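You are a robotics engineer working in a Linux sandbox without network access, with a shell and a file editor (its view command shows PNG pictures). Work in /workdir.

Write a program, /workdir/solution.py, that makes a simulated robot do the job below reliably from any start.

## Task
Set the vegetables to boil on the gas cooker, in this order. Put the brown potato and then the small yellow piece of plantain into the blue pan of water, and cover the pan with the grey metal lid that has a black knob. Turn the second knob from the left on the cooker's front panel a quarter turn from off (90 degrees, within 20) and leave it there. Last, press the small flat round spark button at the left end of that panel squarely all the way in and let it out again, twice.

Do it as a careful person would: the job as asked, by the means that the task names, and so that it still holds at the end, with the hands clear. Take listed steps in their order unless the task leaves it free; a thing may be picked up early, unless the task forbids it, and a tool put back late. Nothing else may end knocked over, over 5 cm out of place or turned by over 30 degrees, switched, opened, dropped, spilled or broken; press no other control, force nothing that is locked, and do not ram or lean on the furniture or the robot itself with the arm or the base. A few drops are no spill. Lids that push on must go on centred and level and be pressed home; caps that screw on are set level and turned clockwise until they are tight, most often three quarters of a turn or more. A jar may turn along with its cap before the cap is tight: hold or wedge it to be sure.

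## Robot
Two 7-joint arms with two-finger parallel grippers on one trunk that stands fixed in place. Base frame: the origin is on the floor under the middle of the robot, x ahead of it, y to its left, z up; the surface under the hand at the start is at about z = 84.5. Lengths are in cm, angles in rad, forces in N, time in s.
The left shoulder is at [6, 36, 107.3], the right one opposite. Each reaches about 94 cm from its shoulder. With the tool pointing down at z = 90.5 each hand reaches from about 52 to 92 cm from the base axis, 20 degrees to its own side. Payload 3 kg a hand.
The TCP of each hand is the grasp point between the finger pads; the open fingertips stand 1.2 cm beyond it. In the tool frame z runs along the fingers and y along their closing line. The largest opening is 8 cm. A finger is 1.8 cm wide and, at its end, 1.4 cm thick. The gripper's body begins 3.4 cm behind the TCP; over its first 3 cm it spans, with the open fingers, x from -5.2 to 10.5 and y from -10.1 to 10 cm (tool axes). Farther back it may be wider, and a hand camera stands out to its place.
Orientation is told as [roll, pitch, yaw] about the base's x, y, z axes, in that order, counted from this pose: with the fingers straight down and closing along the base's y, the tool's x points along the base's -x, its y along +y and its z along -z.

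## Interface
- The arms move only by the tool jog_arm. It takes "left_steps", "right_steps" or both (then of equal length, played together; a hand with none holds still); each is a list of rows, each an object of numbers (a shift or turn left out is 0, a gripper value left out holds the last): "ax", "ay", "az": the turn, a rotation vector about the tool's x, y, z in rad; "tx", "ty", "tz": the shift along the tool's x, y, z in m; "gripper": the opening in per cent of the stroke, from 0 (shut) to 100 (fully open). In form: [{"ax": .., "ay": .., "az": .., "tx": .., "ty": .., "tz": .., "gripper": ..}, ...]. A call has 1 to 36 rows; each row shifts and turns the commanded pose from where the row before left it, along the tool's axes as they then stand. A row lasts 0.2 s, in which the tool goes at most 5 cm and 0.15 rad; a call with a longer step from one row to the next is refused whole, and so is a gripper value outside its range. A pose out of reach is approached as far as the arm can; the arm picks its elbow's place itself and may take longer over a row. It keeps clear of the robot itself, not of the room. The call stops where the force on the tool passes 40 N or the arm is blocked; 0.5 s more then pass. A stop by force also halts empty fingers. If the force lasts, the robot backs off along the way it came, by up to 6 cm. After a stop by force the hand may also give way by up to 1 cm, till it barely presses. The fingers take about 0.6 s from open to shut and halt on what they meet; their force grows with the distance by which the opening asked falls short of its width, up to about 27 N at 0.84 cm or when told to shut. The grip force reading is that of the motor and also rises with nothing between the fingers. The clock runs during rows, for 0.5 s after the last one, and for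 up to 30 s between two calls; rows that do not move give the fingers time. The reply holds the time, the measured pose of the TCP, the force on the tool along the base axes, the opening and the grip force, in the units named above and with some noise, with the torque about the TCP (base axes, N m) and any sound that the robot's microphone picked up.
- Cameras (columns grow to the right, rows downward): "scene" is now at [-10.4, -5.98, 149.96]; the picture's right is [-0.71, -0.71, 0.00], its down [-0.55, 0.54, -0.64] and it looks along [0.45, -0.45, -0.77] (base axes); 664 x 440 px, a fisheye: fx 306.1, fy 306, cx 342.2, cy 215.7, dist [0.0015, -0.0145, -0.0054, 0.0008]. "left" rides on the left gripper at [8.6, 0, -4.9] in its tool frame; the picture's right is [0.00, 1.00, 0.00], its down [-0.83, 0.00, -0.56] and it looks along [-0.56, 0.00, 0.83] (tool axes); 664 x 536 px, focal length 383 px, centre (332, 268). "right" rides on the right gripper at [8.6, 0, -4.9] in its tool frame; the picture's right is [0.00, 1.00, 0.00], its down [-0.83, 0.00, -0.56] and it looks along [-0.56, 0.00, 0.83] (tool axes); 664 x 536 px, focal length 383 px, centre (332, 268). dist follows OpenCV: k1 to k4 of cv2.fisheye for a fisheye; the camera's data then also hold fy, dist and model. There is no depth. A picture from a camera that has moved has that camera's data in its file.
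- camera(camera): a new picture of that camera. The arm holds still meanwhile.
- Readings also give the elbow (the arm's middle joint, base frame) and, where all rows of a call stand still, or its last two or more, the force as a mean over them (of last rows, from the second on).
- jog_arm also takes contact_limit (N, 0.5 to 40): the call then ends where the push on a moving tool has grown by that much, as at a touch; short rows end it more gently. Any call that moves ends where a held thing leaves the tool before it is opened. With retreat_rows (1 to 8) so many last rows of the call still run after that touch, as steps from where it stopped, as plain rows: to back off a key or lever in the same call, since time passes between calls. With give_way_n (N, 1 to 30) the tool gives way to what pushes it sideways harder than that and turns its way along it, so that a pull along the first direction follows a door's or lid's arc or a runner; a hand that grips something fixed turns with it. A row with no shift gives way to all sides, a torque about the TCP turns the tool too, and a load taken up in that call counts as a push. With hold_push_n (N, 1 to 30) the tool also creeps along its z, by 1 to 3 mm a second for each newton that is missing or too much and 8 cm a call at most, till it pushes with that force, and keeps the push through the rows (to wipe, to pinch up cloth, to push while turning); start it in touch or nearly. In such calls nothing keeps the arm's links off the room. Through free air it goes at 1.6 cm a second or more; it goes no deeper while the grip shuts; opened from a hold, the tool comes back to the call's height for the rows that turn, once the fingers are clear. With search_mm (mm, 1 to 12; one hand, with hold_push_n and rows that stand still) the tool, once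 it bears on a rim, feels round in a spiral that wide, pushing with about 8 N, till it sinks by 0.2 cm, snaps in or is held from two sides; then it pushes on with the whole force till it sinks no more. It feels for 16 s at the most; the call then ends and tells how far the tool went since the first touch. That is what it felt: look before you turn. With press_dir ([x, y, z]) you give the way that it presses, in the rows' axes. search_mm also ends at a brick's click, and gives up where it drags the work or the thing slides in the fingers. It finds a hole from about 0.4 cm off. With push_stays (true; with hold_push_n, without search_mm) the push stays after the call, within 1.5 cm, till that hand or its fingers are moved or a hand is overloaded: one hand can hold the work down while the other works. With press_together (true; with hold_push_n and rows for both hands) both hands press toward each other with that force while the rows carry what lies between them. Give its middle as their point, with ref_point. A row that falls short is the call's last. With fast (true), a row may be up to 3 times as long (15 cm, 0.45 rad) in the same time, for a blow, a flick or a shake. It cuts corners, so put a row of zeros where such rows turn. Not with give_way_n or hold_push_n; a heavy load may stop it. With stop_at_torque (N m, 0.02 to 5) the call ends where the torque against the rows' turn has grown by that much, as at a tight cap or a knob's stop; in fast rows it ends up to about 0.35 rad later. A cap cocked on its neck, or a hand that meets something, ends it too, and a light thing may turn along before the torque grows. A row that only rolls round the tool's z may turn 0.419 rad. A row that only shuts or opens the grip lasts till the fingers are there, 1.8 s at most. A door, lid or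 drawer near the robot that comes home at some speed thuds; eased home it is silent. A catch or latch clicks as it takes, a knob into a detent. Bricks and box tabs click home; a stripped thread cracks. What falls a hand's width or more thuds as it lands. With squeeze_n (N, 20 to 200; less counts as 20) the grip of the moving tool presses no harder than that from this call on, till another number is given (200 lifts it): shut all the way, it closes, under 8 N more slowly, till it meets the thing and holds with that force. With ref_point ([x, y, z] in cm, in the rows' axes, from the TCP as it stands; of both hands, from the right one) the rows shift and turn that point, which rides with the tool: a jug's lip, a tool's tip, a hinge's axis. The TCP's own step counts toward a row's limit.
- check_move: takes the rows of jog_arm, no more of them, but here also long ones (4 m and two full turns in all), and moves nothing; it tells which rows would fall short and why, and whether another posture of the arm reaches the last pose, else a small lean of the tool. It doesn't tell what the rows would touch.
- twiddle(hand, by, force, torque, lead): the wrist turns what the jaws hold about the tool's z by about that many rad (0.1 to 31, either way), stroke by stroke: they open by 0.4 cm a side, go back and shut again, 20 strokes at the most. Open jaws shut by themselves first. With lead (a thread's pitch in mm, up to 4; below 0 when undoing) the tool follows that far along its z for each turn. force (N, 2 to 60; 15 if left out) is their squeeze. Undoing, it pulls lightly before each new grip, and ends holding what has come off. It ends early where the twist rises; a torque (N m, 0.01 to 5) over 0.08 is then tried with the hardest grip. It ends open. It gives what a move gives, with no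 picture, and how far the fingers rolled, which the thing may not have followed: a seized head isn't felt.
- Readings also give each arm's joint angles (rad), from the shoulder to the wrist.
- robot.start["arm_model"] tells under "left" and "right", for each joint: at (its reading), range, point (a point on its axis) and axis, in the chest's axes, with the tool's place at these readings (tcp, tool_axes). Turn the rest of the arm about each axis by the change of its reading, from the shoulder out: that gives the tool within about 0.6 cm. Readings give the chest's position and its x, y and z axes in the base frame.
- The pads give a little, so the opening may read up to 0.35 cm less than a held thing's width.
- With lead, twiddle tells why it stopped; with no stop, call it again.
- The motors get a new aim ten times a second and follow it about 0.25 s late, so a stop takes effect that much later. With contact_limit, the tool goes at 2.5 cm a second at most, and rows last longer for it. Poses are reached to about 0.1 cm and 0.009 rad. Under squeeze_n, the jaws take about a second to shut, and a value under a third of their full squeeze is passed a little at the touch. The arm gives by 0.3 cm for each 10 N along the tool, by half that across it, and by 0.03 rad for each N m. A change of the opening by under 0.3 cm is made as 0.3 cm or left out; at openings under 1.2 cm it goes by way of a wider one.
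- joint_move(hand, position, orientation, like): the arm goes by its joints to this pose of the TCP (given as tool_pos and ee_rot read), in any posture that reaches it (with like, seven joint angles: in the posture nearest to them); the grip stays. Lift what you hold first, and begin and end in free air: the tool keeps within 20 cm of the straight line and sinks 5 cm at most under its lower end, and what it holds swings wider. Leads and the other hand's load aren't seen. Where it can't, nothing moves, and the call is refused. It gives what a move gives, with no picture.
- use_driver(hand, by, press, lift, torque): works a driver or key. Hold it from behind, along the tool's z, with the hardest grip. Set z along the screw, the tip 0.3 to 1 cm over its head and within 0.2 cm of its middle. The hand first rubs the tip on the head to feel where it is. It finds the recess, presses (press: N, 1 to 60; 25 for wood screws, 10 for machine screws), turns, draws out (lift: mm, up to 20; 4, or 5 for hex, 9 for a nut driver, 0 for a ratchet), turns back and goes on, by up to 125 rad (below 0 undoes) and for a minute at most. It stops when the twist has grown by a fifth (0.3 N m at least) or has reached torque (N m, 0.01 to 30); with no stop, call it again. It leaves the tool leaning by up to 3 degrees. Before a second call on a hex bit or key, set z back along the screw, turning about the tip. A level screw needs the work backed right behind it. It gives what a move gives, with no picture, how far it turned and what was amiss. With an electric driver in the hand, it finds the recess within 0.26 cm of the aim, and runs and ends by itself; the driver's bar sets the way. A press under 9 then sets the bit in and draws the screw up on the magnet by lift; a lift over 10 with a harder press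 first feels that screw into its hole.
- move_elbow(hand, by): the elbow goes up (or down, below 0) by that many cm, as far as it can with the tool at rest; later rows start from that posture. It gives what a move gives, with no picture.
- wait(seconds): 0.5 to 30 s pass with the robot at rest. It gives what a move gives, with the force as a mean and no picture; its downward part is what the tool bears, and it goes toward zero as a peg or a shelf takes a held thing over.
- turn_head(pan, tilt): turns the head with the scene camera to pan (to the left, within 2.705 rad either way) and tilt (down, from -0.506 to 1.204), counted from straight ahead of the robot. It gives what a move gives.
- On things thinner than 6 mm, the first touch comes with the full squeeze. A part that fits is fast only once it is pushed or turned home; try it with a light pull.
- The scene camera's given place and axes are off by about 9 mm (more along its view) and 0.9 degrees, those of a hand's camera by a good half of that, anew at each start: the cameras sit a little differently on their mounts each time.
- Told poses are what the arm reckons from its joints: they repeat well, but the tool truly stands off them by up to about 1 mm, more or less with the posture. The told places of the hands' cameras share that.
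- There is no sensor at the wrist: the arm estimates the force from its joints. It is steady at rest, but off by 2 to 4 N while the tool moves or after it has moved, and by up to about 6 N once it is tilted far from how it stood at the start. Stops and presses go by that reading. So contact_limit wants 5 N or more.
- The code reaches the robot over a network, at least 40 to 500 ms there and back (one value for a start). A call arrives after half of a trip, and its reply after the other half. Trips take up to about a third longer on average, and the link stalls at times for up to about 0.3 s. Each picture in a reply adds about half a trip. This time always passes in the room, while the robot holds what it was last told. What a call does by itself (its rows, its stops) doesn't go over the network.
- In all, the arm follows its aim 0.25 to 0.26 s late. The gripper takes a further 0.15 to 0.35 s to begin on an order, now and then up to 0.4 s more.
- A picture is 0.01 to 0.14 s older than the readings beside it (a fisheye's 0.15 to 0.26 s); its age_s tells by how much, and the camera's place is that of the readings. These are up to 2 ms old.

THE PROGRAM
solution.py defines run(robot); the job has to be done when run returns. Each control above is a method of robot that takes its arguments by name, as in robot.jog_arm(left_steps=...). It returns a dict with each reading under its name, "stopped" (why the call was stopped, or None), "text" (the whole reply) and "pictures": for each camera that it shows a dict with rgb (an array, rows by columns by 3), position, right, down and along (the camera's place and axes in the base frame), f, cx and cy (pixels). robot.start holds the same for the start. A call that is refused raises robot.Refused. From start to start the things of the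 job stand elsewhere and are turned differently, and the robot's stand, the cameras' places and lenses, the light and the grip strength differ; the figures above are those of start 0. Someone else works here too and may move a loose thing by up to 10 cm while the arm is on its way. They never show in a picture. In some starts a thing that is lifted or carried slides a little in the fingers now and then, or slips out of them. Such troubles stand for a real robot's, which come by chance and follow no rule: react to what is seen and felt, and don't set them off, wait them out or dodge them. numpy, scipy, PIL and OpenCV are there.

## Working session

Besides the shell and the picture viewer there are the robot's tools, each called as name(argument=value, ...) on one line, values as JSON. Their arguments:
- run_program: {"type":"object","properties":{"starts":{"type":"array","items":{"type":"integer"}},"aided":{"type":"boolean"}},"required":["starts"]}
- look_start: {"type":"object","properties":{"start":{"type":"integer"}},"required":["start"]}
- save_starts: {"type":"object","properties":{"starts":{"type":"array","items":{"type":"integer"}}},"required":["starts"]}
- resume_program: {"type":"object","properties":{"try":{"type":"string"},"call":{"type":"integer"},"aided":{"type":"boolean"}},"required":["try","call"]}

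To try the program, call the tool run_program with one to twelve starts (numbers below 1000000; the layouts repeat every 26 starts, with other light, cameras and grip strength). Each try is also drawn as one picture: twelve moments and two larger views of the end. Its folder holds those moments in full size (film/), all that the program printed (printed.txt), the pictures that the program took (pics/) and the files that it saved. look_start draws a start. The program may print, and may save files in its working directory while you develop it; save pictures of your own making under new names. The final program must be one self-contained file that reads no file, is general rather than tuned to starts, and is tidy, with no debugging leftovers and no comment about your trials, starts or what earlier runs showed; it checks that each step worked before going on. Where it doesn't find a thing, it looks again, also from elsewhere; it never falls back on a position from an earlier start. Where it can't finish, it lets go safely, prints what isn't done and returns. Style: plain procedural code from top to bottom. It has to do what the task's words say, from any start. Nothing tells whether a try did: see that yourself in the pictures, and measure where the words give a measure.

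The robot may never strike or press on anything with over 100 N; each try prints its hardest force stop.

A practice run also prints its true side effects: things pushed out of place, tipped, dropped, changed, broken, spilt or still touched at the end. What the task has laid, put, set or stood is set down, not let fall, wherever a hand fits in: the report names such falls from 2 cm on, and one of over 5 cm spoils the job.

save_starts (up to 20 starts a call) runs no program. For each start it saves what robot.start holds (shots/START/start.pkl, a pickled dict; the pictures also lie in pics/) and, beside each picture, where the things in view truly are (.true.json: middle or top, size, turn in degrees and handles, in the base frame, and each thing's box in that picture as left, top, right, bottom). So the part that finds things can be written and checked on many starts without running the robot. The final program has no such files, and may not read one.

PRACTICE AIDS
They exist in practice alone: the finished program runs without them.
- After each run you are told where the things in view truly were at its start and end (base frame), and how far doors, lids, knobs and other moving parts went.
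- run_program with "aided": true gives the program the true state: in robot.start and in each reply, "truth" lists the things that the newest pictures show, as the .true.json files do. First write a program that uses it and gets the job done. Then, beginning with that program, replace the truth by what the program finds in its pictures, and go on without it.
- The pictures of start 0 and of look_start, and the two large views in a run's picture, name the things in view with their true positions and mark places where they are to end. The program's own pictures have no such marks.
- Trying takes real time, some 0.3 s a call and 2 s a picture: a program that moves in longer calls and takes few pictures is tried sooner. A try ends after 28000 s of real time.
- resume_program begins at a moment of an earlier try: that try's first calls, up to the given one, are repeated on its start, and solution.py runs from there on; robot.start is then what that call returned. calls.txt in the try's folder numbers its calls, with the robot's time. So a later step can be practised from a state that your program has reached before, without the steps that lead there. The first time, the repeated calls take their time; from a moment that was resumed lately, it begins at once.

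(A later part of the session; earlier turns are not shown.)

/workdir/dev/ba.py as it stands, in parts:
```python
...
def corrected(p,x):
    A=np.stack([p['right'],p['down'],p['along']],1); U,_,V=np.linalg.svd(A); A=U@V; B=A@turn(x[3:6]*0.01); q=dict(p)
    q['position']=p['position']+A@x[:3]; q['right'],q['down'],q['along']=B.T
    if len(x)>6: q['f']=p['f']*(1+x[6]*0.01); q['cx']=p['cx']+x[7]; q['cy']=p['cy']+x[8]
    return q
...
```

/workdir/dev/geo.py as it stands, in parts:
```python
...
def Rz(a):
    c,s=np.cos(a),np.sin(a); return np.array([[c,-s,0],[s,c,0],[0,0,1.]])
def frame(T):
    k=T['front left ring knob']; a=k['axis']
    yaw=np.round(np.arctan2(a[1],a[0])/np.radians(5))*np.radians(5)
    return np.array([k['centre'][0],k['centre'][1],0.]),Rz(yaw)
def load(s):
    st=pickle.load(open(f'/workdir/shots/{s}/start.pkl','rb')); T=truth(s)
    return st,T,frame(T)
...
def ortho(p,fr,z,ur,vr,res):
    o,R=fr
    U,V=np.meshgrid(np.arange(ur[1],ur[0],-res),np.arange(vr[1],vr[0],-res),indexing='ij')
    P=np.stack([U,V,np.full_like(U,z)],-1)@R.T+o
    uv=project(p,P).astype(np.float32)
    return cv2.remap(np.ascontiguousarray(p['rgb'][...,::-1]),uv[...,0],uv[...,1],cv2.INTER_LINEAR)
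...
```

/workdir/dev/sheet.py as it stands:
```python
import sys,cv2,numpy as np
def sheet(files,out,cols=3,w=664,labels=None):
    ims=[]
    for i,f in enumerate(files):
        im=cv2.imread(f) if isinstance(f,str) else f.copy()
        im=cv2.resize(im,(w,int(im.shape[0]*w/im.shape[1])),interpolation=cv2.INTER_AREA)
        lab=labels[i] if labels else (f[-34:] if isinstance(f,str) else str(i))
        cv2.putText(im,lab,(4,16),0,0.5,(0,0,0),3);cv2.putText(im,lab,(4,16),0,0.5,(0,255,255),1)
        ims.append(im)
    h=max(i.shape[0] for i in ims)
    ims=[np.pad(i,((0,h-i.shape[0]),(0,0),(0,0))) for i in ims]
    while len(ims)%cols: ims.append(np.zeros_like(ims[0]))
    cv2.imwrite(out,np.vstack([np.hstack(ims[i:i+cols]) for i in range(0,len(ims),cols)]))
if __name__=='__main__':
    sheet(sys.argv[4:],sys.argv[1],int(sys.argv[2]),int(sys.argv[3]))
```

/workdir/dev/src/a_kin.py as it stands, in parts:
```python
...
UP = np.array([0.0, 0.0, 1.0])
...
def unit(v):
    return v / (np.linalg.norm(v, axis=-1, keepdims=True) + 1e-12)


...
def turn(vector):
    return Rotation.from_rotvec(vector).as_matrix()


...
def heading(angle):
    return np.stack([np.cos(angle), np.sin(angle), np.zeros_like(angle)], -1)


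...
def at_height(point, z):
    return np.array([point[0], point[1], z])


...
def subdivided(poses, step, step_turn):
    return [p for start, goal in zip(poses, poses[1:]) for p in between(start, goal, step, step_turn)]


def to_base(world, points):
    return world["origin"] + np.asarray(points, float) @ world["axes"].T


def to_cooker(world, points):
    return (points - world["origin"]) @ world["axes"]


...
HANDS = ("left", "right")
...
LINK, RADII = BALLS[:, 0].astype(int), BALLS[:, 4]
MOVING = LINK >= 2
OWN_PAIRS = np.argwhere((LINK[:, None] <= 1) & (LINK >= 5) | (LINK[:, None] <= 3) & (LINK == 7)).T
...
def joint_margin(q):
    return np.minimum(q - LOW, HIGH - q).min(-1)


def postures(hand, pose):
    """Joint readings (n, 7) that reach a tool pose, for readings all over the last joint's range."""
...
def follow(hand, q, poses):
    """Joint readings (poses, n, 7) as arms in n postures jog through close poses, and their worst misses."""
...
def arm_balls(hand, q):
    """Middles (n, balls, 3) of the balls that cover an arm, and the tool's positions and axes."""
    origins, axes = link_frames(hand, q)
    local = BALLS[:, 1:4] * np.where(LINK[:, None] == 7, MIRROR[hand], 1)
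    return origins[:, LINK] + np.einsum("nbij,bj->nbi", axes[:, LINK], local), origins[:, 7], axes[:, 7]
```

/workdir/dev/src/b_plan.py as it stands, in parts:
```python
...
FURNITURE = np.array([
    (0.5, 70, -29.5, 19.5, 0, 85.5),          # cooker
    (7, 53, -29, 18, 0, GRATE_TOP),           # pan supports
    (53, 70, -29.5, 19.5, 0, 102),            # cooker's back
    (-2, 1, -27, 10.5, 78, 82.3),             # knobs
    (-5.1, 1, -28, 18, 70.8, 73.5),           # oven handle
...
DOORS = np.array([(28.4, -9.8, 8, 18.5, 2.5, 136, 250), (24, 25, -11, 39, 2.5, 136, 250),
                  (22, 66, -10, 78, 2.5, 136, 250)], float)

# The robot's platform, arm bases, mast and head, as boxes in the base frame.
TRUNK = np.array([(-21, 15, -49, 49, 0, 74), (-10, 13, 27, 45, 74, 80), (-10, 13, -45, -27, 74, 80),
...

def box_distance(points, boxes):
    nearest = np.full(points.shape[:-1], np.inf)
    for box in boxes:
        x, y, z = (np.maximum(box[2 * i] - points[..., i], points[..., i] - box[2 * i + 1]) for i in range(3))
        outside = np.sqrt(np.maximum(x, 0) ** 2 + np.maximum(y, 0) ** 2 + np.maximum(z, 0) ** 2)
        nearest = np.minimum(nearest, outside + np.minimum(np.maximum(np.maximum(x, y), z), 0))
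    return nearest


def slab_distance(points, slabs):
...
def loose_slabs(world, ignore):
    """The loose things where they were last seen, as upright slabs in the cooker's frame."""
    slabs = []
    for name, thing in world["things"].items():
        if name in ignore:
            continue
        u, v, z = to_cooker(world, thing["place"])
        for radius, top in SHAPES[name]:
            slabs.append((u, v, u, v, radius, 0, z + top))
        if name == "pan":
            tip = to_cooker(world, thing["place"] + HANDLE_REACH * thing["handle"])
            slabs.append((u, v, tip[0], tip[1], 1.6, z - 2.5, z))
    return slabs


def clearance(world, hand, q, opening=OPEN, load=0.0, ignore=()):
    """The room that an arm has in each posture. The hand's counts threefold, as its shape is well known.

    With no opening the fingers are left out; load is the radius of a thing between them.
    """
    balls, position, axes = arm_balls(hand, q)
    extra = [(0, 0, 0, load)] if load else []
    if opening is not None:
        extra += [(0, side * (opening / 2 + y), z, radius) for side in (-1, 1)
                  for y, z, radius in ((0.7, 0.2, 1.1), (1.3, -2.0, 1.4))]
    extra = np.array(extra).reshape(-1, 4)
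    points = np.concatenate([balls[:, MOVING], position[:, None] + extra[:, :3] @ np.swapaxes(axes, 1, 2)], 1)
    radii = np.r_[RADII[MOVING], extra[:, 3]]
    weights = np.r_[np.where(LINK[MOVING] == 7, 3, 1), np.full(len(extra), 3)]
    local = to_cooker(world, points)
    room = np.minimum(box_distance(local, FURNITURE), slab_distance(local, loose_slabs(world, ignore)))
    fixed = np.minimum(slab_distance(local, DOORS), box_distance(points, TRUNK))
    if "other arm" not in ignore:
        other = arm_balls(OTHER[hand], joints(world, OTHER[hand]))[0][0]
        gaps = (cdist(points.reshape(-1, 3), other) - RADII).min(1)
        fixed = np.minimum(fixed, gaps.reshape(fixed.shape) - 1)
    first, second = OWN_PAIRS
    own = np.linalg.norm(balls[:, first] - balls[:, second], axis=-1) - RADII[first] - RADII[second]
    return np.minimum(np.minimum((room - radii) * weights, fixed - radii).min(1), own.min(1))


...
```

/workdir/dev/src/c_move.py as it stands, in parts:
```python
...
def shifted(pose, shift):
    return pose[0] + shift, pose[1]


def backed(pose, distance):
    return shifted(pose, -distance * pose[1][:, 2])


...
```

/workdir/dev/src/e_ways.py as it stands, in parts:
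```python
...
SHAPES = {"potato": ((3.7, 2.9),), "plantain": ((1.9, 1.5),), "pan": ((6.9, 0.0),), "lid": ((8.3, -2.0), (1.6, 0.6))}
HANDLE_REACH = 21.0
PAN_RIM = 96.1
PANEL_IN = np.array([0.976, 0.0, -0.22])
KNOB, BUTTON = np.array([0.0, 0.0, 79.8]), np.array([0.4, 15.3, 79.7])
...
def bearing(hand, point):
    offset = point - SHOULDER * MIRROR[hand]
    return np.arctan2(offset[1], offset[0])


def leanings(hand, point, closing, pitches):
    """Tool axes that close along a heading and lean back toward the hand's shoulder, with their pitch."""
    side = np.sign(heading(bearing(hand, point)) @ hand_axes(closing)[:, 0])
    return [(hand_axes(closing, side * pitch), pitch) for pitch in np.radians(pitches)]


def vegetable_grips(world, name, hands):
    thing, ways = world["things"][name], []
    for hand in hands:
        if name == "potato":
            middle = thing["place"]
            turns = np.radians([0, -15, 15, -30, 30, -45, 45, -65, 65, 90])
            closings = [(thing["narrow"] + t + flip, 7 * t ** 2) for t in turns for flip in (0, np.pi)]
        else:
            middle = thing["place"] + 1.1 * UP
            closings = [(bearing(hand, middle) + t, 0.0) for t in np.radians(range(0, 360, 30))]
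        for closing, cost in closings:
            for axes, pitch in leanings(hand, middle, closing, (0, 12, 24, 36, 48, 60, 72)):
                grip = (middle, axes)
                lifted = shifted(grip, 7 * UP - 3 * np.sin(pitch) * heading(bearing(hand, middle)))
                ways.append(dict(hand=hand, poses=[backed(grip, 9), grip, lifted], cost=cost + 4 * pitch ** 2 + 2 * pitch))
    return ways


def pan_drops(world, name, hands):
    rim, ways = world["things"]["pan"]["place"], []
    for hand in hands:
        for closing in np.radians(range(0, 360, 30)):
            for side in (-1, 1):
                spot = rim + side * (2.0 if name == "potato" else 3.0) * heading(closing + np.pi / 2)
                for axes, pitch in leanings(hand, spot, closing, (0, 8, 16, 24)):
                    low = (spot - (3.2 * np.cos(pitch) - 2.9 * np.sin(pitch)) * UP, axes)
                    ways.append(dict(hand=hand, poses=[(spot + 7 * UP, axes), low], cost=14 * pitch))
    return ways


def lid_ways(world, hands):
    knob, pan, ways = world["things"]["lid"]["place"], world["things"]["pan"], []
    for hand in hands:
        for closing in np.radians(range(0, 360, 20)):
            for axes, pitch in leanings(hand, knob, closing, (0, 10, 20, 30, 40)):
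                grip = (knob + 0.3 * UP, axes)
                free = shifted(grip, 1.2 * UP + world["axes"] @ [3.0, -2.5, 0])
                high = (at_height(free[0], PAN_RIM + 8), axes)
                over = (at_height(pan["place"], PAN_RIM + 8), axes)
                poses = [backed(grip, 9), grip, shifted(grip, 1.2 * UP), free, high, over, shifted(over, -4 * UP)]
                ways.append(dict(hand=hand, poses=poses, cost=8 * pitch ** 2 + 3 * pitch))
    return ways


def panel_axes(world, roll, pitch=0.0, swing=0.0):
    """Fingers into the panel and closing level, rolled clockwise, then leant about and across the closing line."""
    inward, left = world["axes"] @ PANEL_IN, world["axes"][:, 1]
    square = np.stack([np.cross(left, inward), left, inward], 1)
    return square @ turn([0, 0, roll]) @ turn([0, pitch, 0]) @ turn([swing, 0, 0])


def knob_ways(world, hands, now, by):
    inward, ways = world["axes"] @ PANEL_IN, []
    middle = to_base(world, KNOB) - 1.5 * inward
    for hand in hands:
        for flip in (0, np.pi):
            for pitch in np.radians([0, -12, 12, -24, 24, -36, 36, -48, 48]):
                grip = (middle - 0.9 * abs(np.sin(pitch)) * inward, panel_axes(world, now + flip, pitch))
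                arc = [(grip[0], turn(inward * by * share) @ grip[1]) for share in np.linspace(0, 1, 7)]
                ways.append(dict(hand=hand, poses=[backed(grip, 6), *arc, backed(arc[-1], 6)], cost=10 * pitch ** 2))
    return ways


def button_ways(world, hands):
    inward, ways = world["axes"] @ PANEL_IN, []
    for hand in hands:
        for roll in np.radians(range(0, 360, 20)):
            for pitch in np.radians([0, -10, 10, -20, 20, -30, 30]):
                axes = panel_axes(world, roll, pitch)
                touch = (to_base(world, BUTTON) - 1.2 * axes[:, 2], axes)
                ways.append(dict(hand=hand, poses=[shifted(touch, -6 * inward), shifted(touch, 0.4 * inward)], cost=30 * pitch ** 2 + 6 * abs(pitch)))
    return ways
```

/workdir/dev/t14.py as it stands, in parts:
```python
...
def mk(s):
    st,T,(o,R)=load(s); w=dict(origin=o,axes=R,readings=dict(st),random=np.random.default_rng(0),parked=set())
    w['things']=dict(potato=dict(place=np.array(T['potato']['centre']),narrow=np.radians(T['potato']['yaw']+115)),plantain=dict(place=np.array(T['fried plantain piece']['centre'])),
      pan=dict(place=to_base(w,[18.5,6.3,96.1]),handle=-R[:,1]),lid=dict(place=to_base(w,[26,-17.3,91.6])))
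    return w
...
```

View /workdir/start0/pics/000_scene.png

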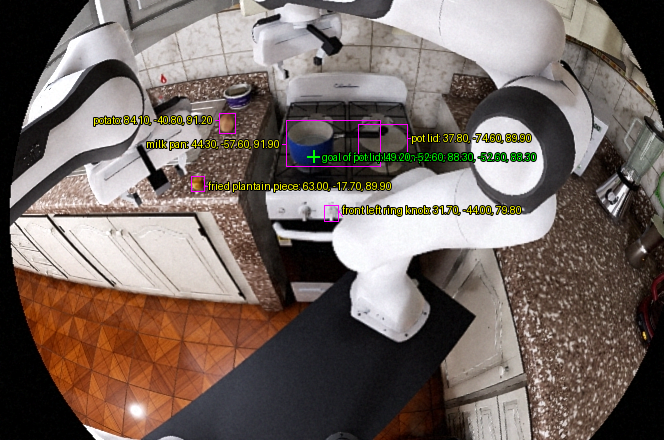

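```bash
cd /workdir/dev; python - <<'E'
s=open('src/b_plan.py').read()
a=s.index("# The robot's platform"); b=s.index("def box_distance")
s=s[:a]+'''# The robot's platform, mast and head as boxes and the feet of its arms as slabs, in the base frame.
TRUNK = np.array([(-21, 15, -49, 49, 0, 74), (-21, -13, -4, 4, 74, 150), (-24, -2, -14, 14, 142, 170)], float)
FEET = np.array([(-1, y, front, y, radius, 74, top) for y in (-36, 36)
                 for front, radius, top in ((3.8, 9.7, 77), (5, 8, 82), (6, 6.3, 88))])


'''+s[b:]
s=s.replace("    fixed = np.minimum(slab_distance(local, DOORS), box_distance(points, TRUNK))\n","    fixed = np.minimum.reduce([slab_distance(local, DOORS), box_distance(points, TRUNK), slab_distance(points, FEET)])\n")
open('src/b_plan.py','w').write(s)
s=open('src/e_ways.py').read()
a=s.index("def lid_ways"); b=s.index("def panel_axes")
s=s[:a]+'''def lid_slides(world):
    """Level shifts that bring the lid out from under the pan's handle, shortest first."""
    knob, pan = world["things"]["lid"]["place"], world["things"]["pan"]
    rim = pan["place"]
    tip = rim + HANDLE_REACH * pan["handle"]
    slides = np.array([np.zeros(3)] + [length * heading(angle) for length in (2, 3.5, 5, 7)
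                                       for angle in np.radians(range(0, 360, 30))])
    body, handle = [(*rim[:2], *rim[:2], 6.9, 0, 200)], [(*rim[:2], *tip[:2], 1.6, 0, 200)]
    free = slab_distance(knob + slides, body + handle) > LID_RADIUS + 1.0
    away = slab_distance(knob + slides / 2, body) > min(LID_RADIUS + 1.0, slab_distance(knob, body))
    return slides[free & (away | ~slides.any(1))][:8]


def lid_ways(world, hands):
    knob, rim, ways = world["things"]["lid"]["place"], world["things"]["pan"]["place"], []
    for hand in hands:
        outward = heading(bearing(hand, knob))
        slide = min(lid_slides(world), key=lambda slide: np.linalg.norm(slide) + 0.8 * slide @ outward)
        for closing in np.radians(range(0, 360, 15)):
            for axes, pitch in leanings(hand, knob, closing, (0, 8, 16, 24, 32, 40)):
                grip = (knob + 0.3 * UP, axes)
                free = shifted(grip, 1.2 * UP + slide)
                high = (at_height(free[0], PAN_RIM + 6.5), axes)
                over = (at_height(rim, PAN_RIM + 6.5), axes)
                poses = [backed(grip, 7), grip, shifted(grip, 1.2 * UP), free, high, over, shifted(over, -2.5 * UP)]
                ways.append(dict(hand=hand, poses=poses, cost=8 * pitch ** 2 + 3 * pitch))
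    return ways


'''+s[b:]
s=s.replace("HANDLE_REACH = 21.0","HANDLE_REACH, LID_RADIUS = 20.0, 8.3")
s=s.replace("poses=[backed(grip, 6), *arc, backed(arc[-1], 6)]","poses=[shifted(grip, -2.7 * inward), *arc, shifted(arc[-1], -2.7 * inward)]").replace("[0, -12, 12, -24, 24, -36, 36, -48, 48]","[0, -6, 6, -12, 12, -20, 20, -30, 30]")
s=s.replace("shifted(touch, -6 * inward)","shifted(touch, -3 * inward)")
open('src/e_ways.py','w').write(s)
E
export OMP_NUM_THREADS=1; (python t14.py 0 1 10 19 13 > /tmp/o1 2>&1 & python t14.py 11 14 16 25 2 > /tmp/o2 2>&1; wait); cat /tmp/o1 /tmp/o2
```

```text
 0 pot     --     r  0.0+0.2 pla l  0.0+0.5 r  0.0+0.5 pan     --     r  0.0+0.6 lid r  0.0+0.3 knob     --     but r  0.0+0.1 3s
 1 pot     --     r  0.0+0.2 pla     --     r  0.0+0.8 pan     --     r  0.0+0.6 lid r  0.0+0.3 knob r  0.4+2.9 but r  2.0+0.2 2s
10 pot l  0.0+0.4 r  0.0+0.2 pla     --     r  0.0+0.5 pan     --     r  0.0+0.6 lid r  0.0+0.3 knob l  0.0+0.7 but r  0.0+0.0 2s
19 pot     --     r  1.5+0.1 pla     --     r  0.0+0.5 pan     --     r  0.0+0.6 lid r  0.0+0.3 knob l  0.0+4.1 but r  0.0+0.0 2s
13 pot     --         --     pla l  1.5+0.5 r  0.0+0.5 pan     --     r  0.0+0.6 lid     --     knob r  0.0+0.9 but r  0.0+1.3 3s
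11 pot l  0.0+0.2     --     pla l  0.0+0.5 r  2.8+0.6 pan l  0.0+0.6 r  2.0+0.4 lid r  0.6+0.8 knob r  0.1+0.6 but r  0.0+0.0 3s
14 pot l  1.5+0.1     --     pla l  0.0+0.5     --     pan l  0.0+0.6 r  2.0+0.5 lid r  0.6+0.8 knob r  0.1+0.6 but r  0.0+0.0 3s
16 pot l  3.3+1.4     --     pla l  0.0+0.5 r  4.5+0.4 pan l  5.9+0.0 r  2.0+0.4 lid r  2.7+3.0 knob r  0.1+0.6 but r  0.0+0.0 3s
25 pot l  0.0+0.2     --     pla l  0.0+0.5     --     pan l  0.0+0.6 r  2.0+0.5 lid r  0.6+0.8 knob r  0.1+0.6 but r  0.0+0.0 3s
 2 pot l  0.0+0.2 r  3.5+0.2 pla l  0.0+0.5     --     pan l  2.0+0.5 r  0.0+0.6 lid r  0.0+1.3 knob r  0.1+0.6 but r  0.0+0.0 3s
```

```bash
cd /workdir/dev; cat > t17.py <<'E'
from t14 import *
np.set_printoptions(precision=2,suppress=True,linewidth=200)
def parts(w,h,q):
    B=arm_balls(h,q)[0]; P=B[:,MOVING]; r=RADII[MOVING]; L=to_cooker(w,P); f,s=OWN_PAIRS
    own=np.linalg.norm(B[:,f]-B[:,s],axis=-1)-RADII[f]-RADII[s]
    return np.stack([3*(box_distance(L,FURNITURE)-r)[:,LINK[MOVING]==7].min(1),(slab_distance(L,DOORS)-r).min(1),(box_distance(P,TRUNK)-r).min(1),(slab_distance(P,FEET)-r).min(1),own.min(1)],1)
for s in (0,19,1):
  w=mk(s)
  for by in (np.pi/2,np.pi/4):
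    res=[]
    for way in knob_ways(w,HANDS,0,by):
        h=way['hand']; q=postures(h,way['poses'][0])
        if not len(q): continue
        tr,miss=follow(h,q,way['poses'][:1]+subdivided(way['poses'],2,0.12))
        p=parts(w,h,tr.reshape(-1,7)).reshape(len(tr),len(q),-1).min(0); m=joint_margin(tr).min(0); sc=np.minimum(p.min(1),m*10)-10*(miss>0.5); i=sc.argmax()
        res.append((sc[i],h,way['cost'],p[i],m[i],tr[0,i],tr[-1,i]))
    for h in HANDS:
        for r in sorted([r for r in res if r[1]==h],key=lambda r:-r[0])[:2]: print(s,'%.2f'%by,'%.1f %s %.1f'%r[:3],r[3],'%.2f'%r[4],r[5],r[6])
E
python t17.py
```

```text
0 1.57 0.2 left 0.0 [ 3.33 43.17  2.09  0.25 27.93] 0.30 [ 1.98  1.33 -0.94  1.33 -1.81  0.31 -0.18] [ 2.02  1.4  -1.03  1.32 -1.74  0.25 -1.73]
0 1.57 -0.3 left 0.1 [ 3.51 43.78  1.49 -0.32 27.36] 0.20 [ 2.    1.35 -0.92  1.35 -1.84  0.45 -0.12] [ 2.07  1.5  -1.16  1.27 -2.04  0.16 -1.29]
0 1.57 -0.4 right 0.4 [ 3.48 16.8   1.17 -0.36  3.22] 0.06 [ 0.87  0.67 -0.02  2.93 -1.51  1.52  0.46] [ 0.75  0.42 -0.06  2.98 -1.51  1.31  1.78]
0 1.57 -0.5 right 0.4 [-0.14 23.89  1.17 -0.48  2.77] 0.05 [ 1.42  0.74 -0.37  2.94 -1.37  1.18 -2.72] [ 1.4   0.52 -0.58  2.98 -1.38  1.02 -1.39]
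0 0.79 0.2 left 0.0 [ 4.46 43.17  1.51  0.25 28.05] 0.32 [ 1.98  1.33 -0.94  1.33 -1.81  0.31 -0.18] [ 2.    1.37 -0.99  1.32 -1.77  0.27 -0.95]
0 0.79 -0.1 left 0.4 [-0.14 46.28  0.86 -0.01 27.94] 0.05 [ 2.13  1.55 -1.14  1.35 -1.64  0.4  -3.19] [ 2.16  1.67 -1.28  1.31 -1.98  0.25 -3.5 ]
0 0.79 -0.4 right 0.4 [ 3.76 17.52  1.17 -0.36  3.22] 0.10 [ 0.87  0.67 -0.02  2.93 -1.51  1.52  0.46] [ 0.81  0.57 -0.03  2.92 -1.46  1.44  1.12]
0 0.79 -0.5 right 0.4 [-0.14 23.91  1.16 -0.48  2.77] 0.09 [ 1.42  0.74 -0.37  2.94 -1.37  1.18 -2.72] [ 1.4   0.65 -0.45  2.94 -1.31  1.12 -2.08]
19 1.57 1.0 left 0.0 [ 3.33 44.67  5.18  0.96 27.17] 0.15 [ 1.9   1.58 -1.21  1.1  -1.31  0.11 -0.41] [ 1.86  1.5  -1.08  1.08 -1.47  0.18 -1.95]
19 1.57 0.2 left 0.1 [ 3.51 43.09  3.92  0.21 27.79] 0.25 [-1.37 -1.36  2.37  1.11 -1.85  0.47 -0.3 ] [-1.33 -1.43  2.19  1.05 -1.95  0.23 -1.63]
19 1.57 0.0 right 0.0 [ 3.33 35.56  0.02  0.96  1.16] 0.07 [ 2.05  1.3  -0.91  2.95 -1.66  0.21 -2.49] [ 1.8   0.99 -0.89  2.97 -1.73  0.57 -1.  ]
19 1.57 -0.0 right 0.4 [ 3.48 35.41  1.45 -0.04  2.86] 0.08 [-1.37 -1.05  2.44  2.92 -1.41  0.76  0.46] [-1.36 -0.95  2.19  2.95 -1.39  0.52  1.76]
19 0.79 1.0 left 0.0 [ 4.46 45.22  4.11  0.96 27.17] 0.15 [ 1.9   1.58 -1.21  1.1  -1.31  0.11 -0.41] [ 1.88  1.53 -1.14  1.09 -1.41  0.15 -1.18]
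19 0.79 0.4 left 2.7 [ 1.87 38.35  5.12  0.45 27.46] 0.06 [-1.62 -1.17  2.72  1.2  -0.69  0.16 -1.8 ] [-1.53 -1.27  2.68  1.   -0.85  0.65 -2.26]
19 0.79 0.8 right 0.0 [ 4.46 38.65  1.5   0.96  1.16] 0.08 [ 2.    1.23 -0.91  2.95 -1.68  0.29  0.63] [ 1.88  1.08 -0.9   2.96 -1.71  0.47  1.38]
19 0.79 0.1 right 0.0 [ 4.46 45.98  0.07  0.96  1.16] 0.03 [-0.93 -1.64  2.48  2.66 -2.75 -0.17 -1.05] [-0.91 -1.64  2.38  2.73 -2.38 -0.17 -0.73]
1 1.57 1.6 right 0.0 [ 3.33 47.23  5.83  1.58  1.94] 0.16 [ 0.38 -1.   -2.28  2.88  2.29  0.92 -0.81] [-0.   -1.46 -2.3   2.79  2.32  0.5   0.3 ]
1 1.57 1.5 right 0.1 [ 3.51 46.57  6.75  2.26  2.24] 0.15 [ 0.39 -0.92 -2.2   2.89  2.45  0.86 -0.81] [-0.05 -1.54 -2.26  2.73  2.32  0.3   0.29]
1 0.79 1.9 right 0.1 [ 5.23 46.57  6.32  2.26  2.24] 0.19 [ 0.19 -1.19 -2.21  2.84  2.46  0.66 -1.1 ] [-0.02 -1.49 -2.26  2.75  2.5   0.35 -0.63]
1 0.79 1.7 right 0.4 [ 5.91 46.02  8.81  3.45  3.19] 0.17 [ 0.27 -1.04 -2.13  2.86  2.63  0.68 -1.05] [ 0.06 -1.41 -2.19  2.73  2.6   0.3  -0.6 ]
```

```bash
cd /workdir/dev; cat > t18.py <<'E'
from ba import *
from sheet import sheet
st,T,fr=load(6); o,R=fr
d=pickle.load(open('/workdir/runs/009_start24/data.pkl','rb'))
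print([(i,x['tag']) for i,x in enumerate(d)])
sheet([x['pic']['rgb'][...,::-1] for x in d if x['tag'] in ('parked','potato above','potato over','potato low','potato up','plantain over','plantain low','plantain up','lid above','lid grip','lid free','lid high','lid on','knob before','knob after','button before')],'/workdir/view/a.png',4,480,[x['tag'] for x in d if x['tag'] in ('parked','potato above','potato over','potato low','potato up','plantain over','plantain low','plantain up','lid above','lid grip','lid free','lid high','lid on','knob before','knob after','button before')])
E
python t18.py
```

```text
[(0, 'parked'), (1, 'potato above'), (2, 'potato at'), (3, 'potato grip'), (4, 'potato lift'), (5, 'potato over'), (6, 'potato low'), (7, 'potato open'), (8, 'potato up'), (9, 'plantain above'), (10, 'plantain at'), (11, 'plantain grip'), (12, 'plantain lift'), (13, 'plantain over'), (14, 'plantain low'), (15, 'plantain open'), (16, 'plantain up'), (17, 'lid above'), (18, 'lid grip'), (19, 'lid free'), (20, 'lid high'), (21, 'lid over'), (22, 'lid low'), (23, 'lid on'), (24, 'knob before'), (25, 'knob grip'), (26, 'knob turn'), (27, 'knob turn'), (28, 'knob turn'), (29, 'knob after'), (30, 'button before'), (31, 'button near'), (32, 'button'), (33, 'button'), (34, 'button'), (35, 'button'), (36, 'button'), (37, 'button'), (38, 'button'), (39, 'button'), (40, 'end')]
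```

View /workdir/view/a.png

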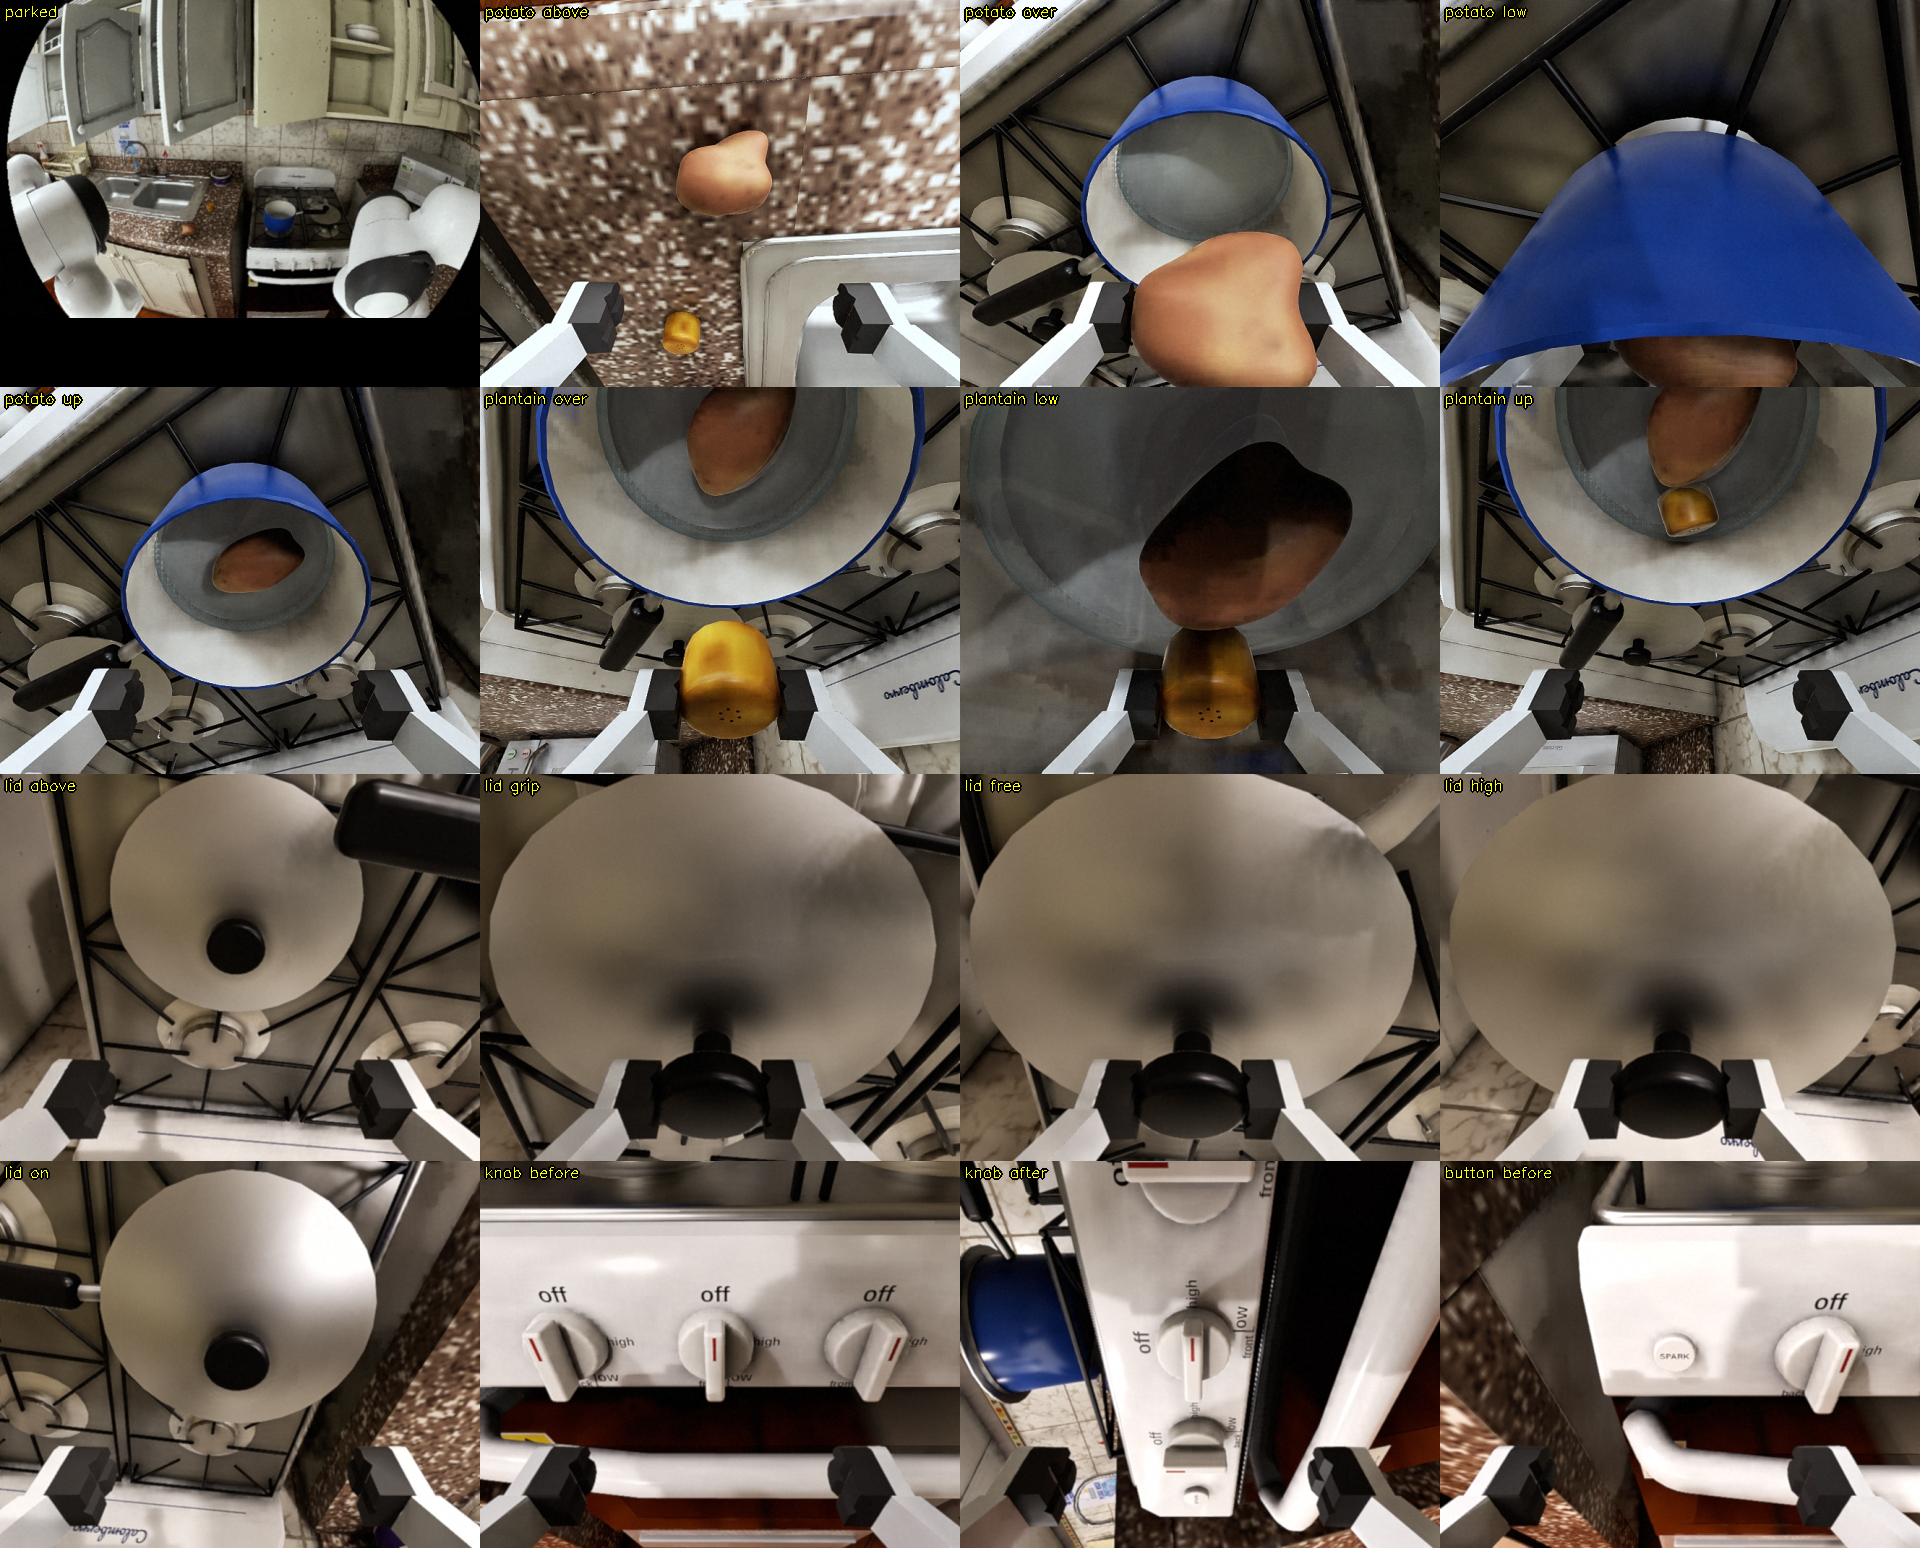

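```bash
cd /workdir/dev; python - <<'E'
s=open('src/e_ways.py').read()
a=s.index("def vegetable_grips"); b=s.index("def pan_drops")
s=s[:a]+'''def vegetable_grips(world, name, hands):
    thing, ways = world["things"][name], []
    for hand in hands:
        outward = bearing(hand, thing["place"])
        if name == "potato":
            middle, shorts = thing["place"], (0.0, 0.7, 1.3)
            turns = np.radians([0, -15, 15, -30, 30, -45, 45, -65, 65, 90])
            closings = [(thing["narrow"] + t + flip, 7 * t ** 2) for t in turns for flip in (0, np.pi)]
        else:
            middle, shorts = thing["place"] + 1.0 * UP, (0.0,)
            closings = [(outward + t, 0.0) for t in np.radians(range(0, 360, 30))]
        for closing, cost in closings:
            for axes, pitch in leanings(hand, middle, closing, (0, 10, 20, 30, 38, 46, 54)):
                for short in shorts:
                    grip = backed((middle, axes), short)
                    lifted = shifted(grip, 6 * UP - 4 * np.sin(pitch) * heading(outward))
                    ways.append(dict(hand=hand, poses=[backed(grip, 9), grip, lifted],
                                     cost=cost + 4 * pitch ** 2 + 2 * pitch + 6 * short))
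    return ways


'''+s[b:]
a=s.index("def knob_ways"); b=s.index("def button_ways")
s=s[:a]+'''def panel_leans(world):
    """Small turns that raise a hand at the panel or swing it sideways, with their angles."""
    inward, left = world["axes"] @ PANEL_IN, world["axes"][:, 1]
    return [(np.eye(3), 0.0)] + [(turn(lean * turn(inward * side) @ left), lean)
                                 for lean in np.radians([6, 11, 16, 22]) for side in np.radians([0, -45, 45, -90, 90])]


def knob_ways(world, hands, now, by):
    inward, ways = world["axes"] @ PANEL_IN, []
    for hand in hands:
        for lean, angle in panel_leans(world):
            middle = to_base(world, KNOB) - (1.5 + 1.0 * angle) * inward
            for flip in (0, np.pi):
                arc = [(middle, lean @ panel_axes(world, now + flip + share * by)) for share in (0, 0.5, 1)]
                ways.append(dict(hand=hand, poses=[backed(arc[0], 2.8), *arc, backed(arc[-1], 2.8)], cost=25 * angle ** 2 + 4 * angle))
    return ways


'''+s[b:]
s=s.replace("HANDLE_REACH, LID_RADIUS = 20.0, 8.3","HANDLE_REACH, LID_RADIUS = 19.4, 8.3")
s=s.replace('''        slide = min(lid_slides(world), key=lambda slide: np.linalg.norm(slide) + 0.8 * slide @ outward)
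''','''        slide = min(lid_slides(world), key=lambda slide: np.linalg.norm(slide) + 1.5 * slide @ outward)
''').replace("[:8]","").replace("(2, 3.5, 5, 7)","(2, 3.5, 5, 6.5)").replace("np.radians(range(0, 360, 30))])\n    body","np.radians(range(0, 360, 15))])\n    body")
open('src/e_ways.py','w').write(s)
s=open('src/b_plan.py').read()
s=s.replace("tip[0], tip[1], 1.6, z - 2.5, z)","tip[0], tip[1], 1.5, z - 2.3, z)")
open('src/b_plan.py','w').write(s)
E
export OMP_NUM_THREADS=1; (python t14.py 0 1 10 19  > /tmp/o1 2>&1 & python t14.py 13 11 16 > /tmp/o2 2>&1; wait); cat /tmp/o1 /tmp/o2
cat > t19.py <<'E'
from t14 import *
np.set_printoptions(precision=2,suppress=True,linewidth=200)
w=mk(13)
for ways,fit in ((lid_ways(w,['right']),dict(ignore=('lid','other arm'),opening=5)),(vegetable_grips(w,'potato',['right']),dict(ignore=('potato','other arm')))):
  res=[]
  for way in ways:
    Q=[postures('right',p) for p in way['poses']]
    if min(map(len,Q))==0: continue
    c=[clearance(w,'right',q,**fit).max() for q in Q]
    res.append((min(c),np.array(c),to_cooker(w,way['poses'][1][0]),way['poses'][1][1][:,2],way['poses'][1][1][:,0],[len(q) for q in Q],way['cost']))
  for r in sorted(res,key=lambda r:-r[0])[:5]: print(*r[1:])
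print(to_cooker(w,way['poses'][1][0]))
E
python t19.py
```

```text
 0 pot     --     r  0.0+0.2 pla l  0.0+0.7 r  0.0+0.7 pan     --     r  0.0+0.6 lid r  0.0+0.3 knob l  1.7+2.6 but r  0.0+0.1 4s
 1 pot     --     r  0.0+0.2 pla     --     r  0.0+0.8 pan     --     r  0.0+0.6 lid r  0.0+0.3 knob r  1.7+1.1 but r  2.0+0.2 3s
10 pot l  0.0+0.4 r  0.0+0.2 pla     --     r  0.0+0.7 pan     --     r  0.0+0.6 lid r  0.0+0.3 knob l  0.0+0.7 but r  0.0+0.0 2s
19 pot     --     r  1.2+0.1 pla     --     r  0.0+0.7 pan     --     r  0.0+0.6 lid r  0.0+0.3 knob l  0.7+0.5 but r  0.0+0.0 2s
13 pot     --     r 15.2+4.6 pla l  1.2+0.7 r  0.0+0.7 pan     --     r  0.0+0.6 lid r  2.7+2.6 knob r  0.7+0.1 but r  0.0+1.3 4s
11 pot l  0.0+0.2     --     pla l  0.0+0.7 r  3.1+0.7 pan l  0.0+0.6 r  2.0+0.4 lid r  0.6+0.5 knob r  0.7+0.0 but r  0.0+0.0 3s
16 pot l  3.6+0.6     --     pla l  0.0+0.7 r  4.2+0.6 pan l  5.9+0.0 r  2.0+0.4 lid r  1.5+0.3 knob r  0.7+0.0 but r  0.0+0.0 3s
[8.23 1.81 2.8  4.4  6.44 5.99 8.15] [ 26.  -17.3  91.9] [ 0.2  -0.35 -0.91] [ 0.46 -0.79  0.41] [20, 19, 17, 17, 18, 44, 41] 2.6603141318130703
[8.39 2.02 3.92 1.62 8.62 6.71 8.15] [ 26.  -17.3  91.9] [ 0.41  0.   -0.91] [-0.91  0.   -0.41] [27, 23, 23, 21, 23, 43, 45] 2.6603141318130703
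[8.39 1.84 2.63 1.62 8.62 6.71 8.15] [ 26.  -17.3  91.9] [ 0.41 -0.   -0.91] [ 0.91 -0.    0.41] [19, 15, 15, 12, 10, 32, 30] 2.6603141318130703
[9.77 0.12 2.03 8.59 5.89 4.84 7.34] [ 26.  -17.3  91.9] [ 0.27 -0.07 -0.96] [ 0.93 -0.25  0.28] [17, 19, 15, 16, 9, 37, 40] 1.4616145166804575
[ 5.61 -0.61  1.34 -0.69 11.71  9.13  8.19] [ 26.  -17.3  91.9] [ 0.53  0.   -0.85] [-0.85  0.   -0.53] [36, 29, 29, 29, 26, 51, 52] 4.170941984807273
[ 9.84  4.1  10.13] [36.6  37.06 92.1 ] [ 0.69  0.19 -0.69] [0.67 0.18 0.72] [24, 9, 20] 12.46375718907355
[8.77 1.81 7.91] [36.45 37.3  91.96] [ 0.81 -0.   -0.59] [ 0.59 -0.    0.81] [66, 23, 45] 15.15710292120231
[6.73 1.72 7.04] [36.48 37.03 91.96] [ 0.78  0.21 -0.59] [0.57 0.15 0.81] [35, 17, 25] 13.717785612710111
[11.21  1.29 10.83] [36.59 36.77 91.96] [ 0.7   0.4  -0.59] [0.51 0.29 0.81] [31, 5, 15] 13.238013176546046
[6.3  0.94 6.7 ] [36.95 37.15 91.61] [ 0.78  0.21 -0.59] [0.57 0.15 0.81] [33, 12, 24] 10.11778561271011
[36.97 38.21 91.96]
```

```bash
cd /workdir/dev; cat > t20.py <<'E'
from ba import *
from sheet import sheet
st,T,fr=load(6); t=T['potato']; c=np.array(t['centre'])
d=pickle.load(open('/workdir/runs/006_start6/data.pkl','rb'))['shots']; cal=pickle.load(open('cal6.pkl','rb'))
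ims=[];lab=[]
for x in d:
    if x['tag']!='potato': continue
    p=corrected(x['pic'],cal['left']); R=Rz(np.radians(t['yaw']+115-90))
    im=ortho(p,(c*[1,1,0],R),91.2,(-7,7),(-7,7),0.04); im[175,::3]=(0,255,0); im[::3,175]=(0,255,0)
    v=unit(p['position']-c)@R; ims.append(im); lab.append('off %.0f az %.0f'%(np.degrees(np.arccos(v[2])),np.degrees(np.arctan2(v[1],v[0]))))
sheet(ims,'/workdir/view/a.png',5,300,lab)
E
python t20.py
```

```text
(no output)
```

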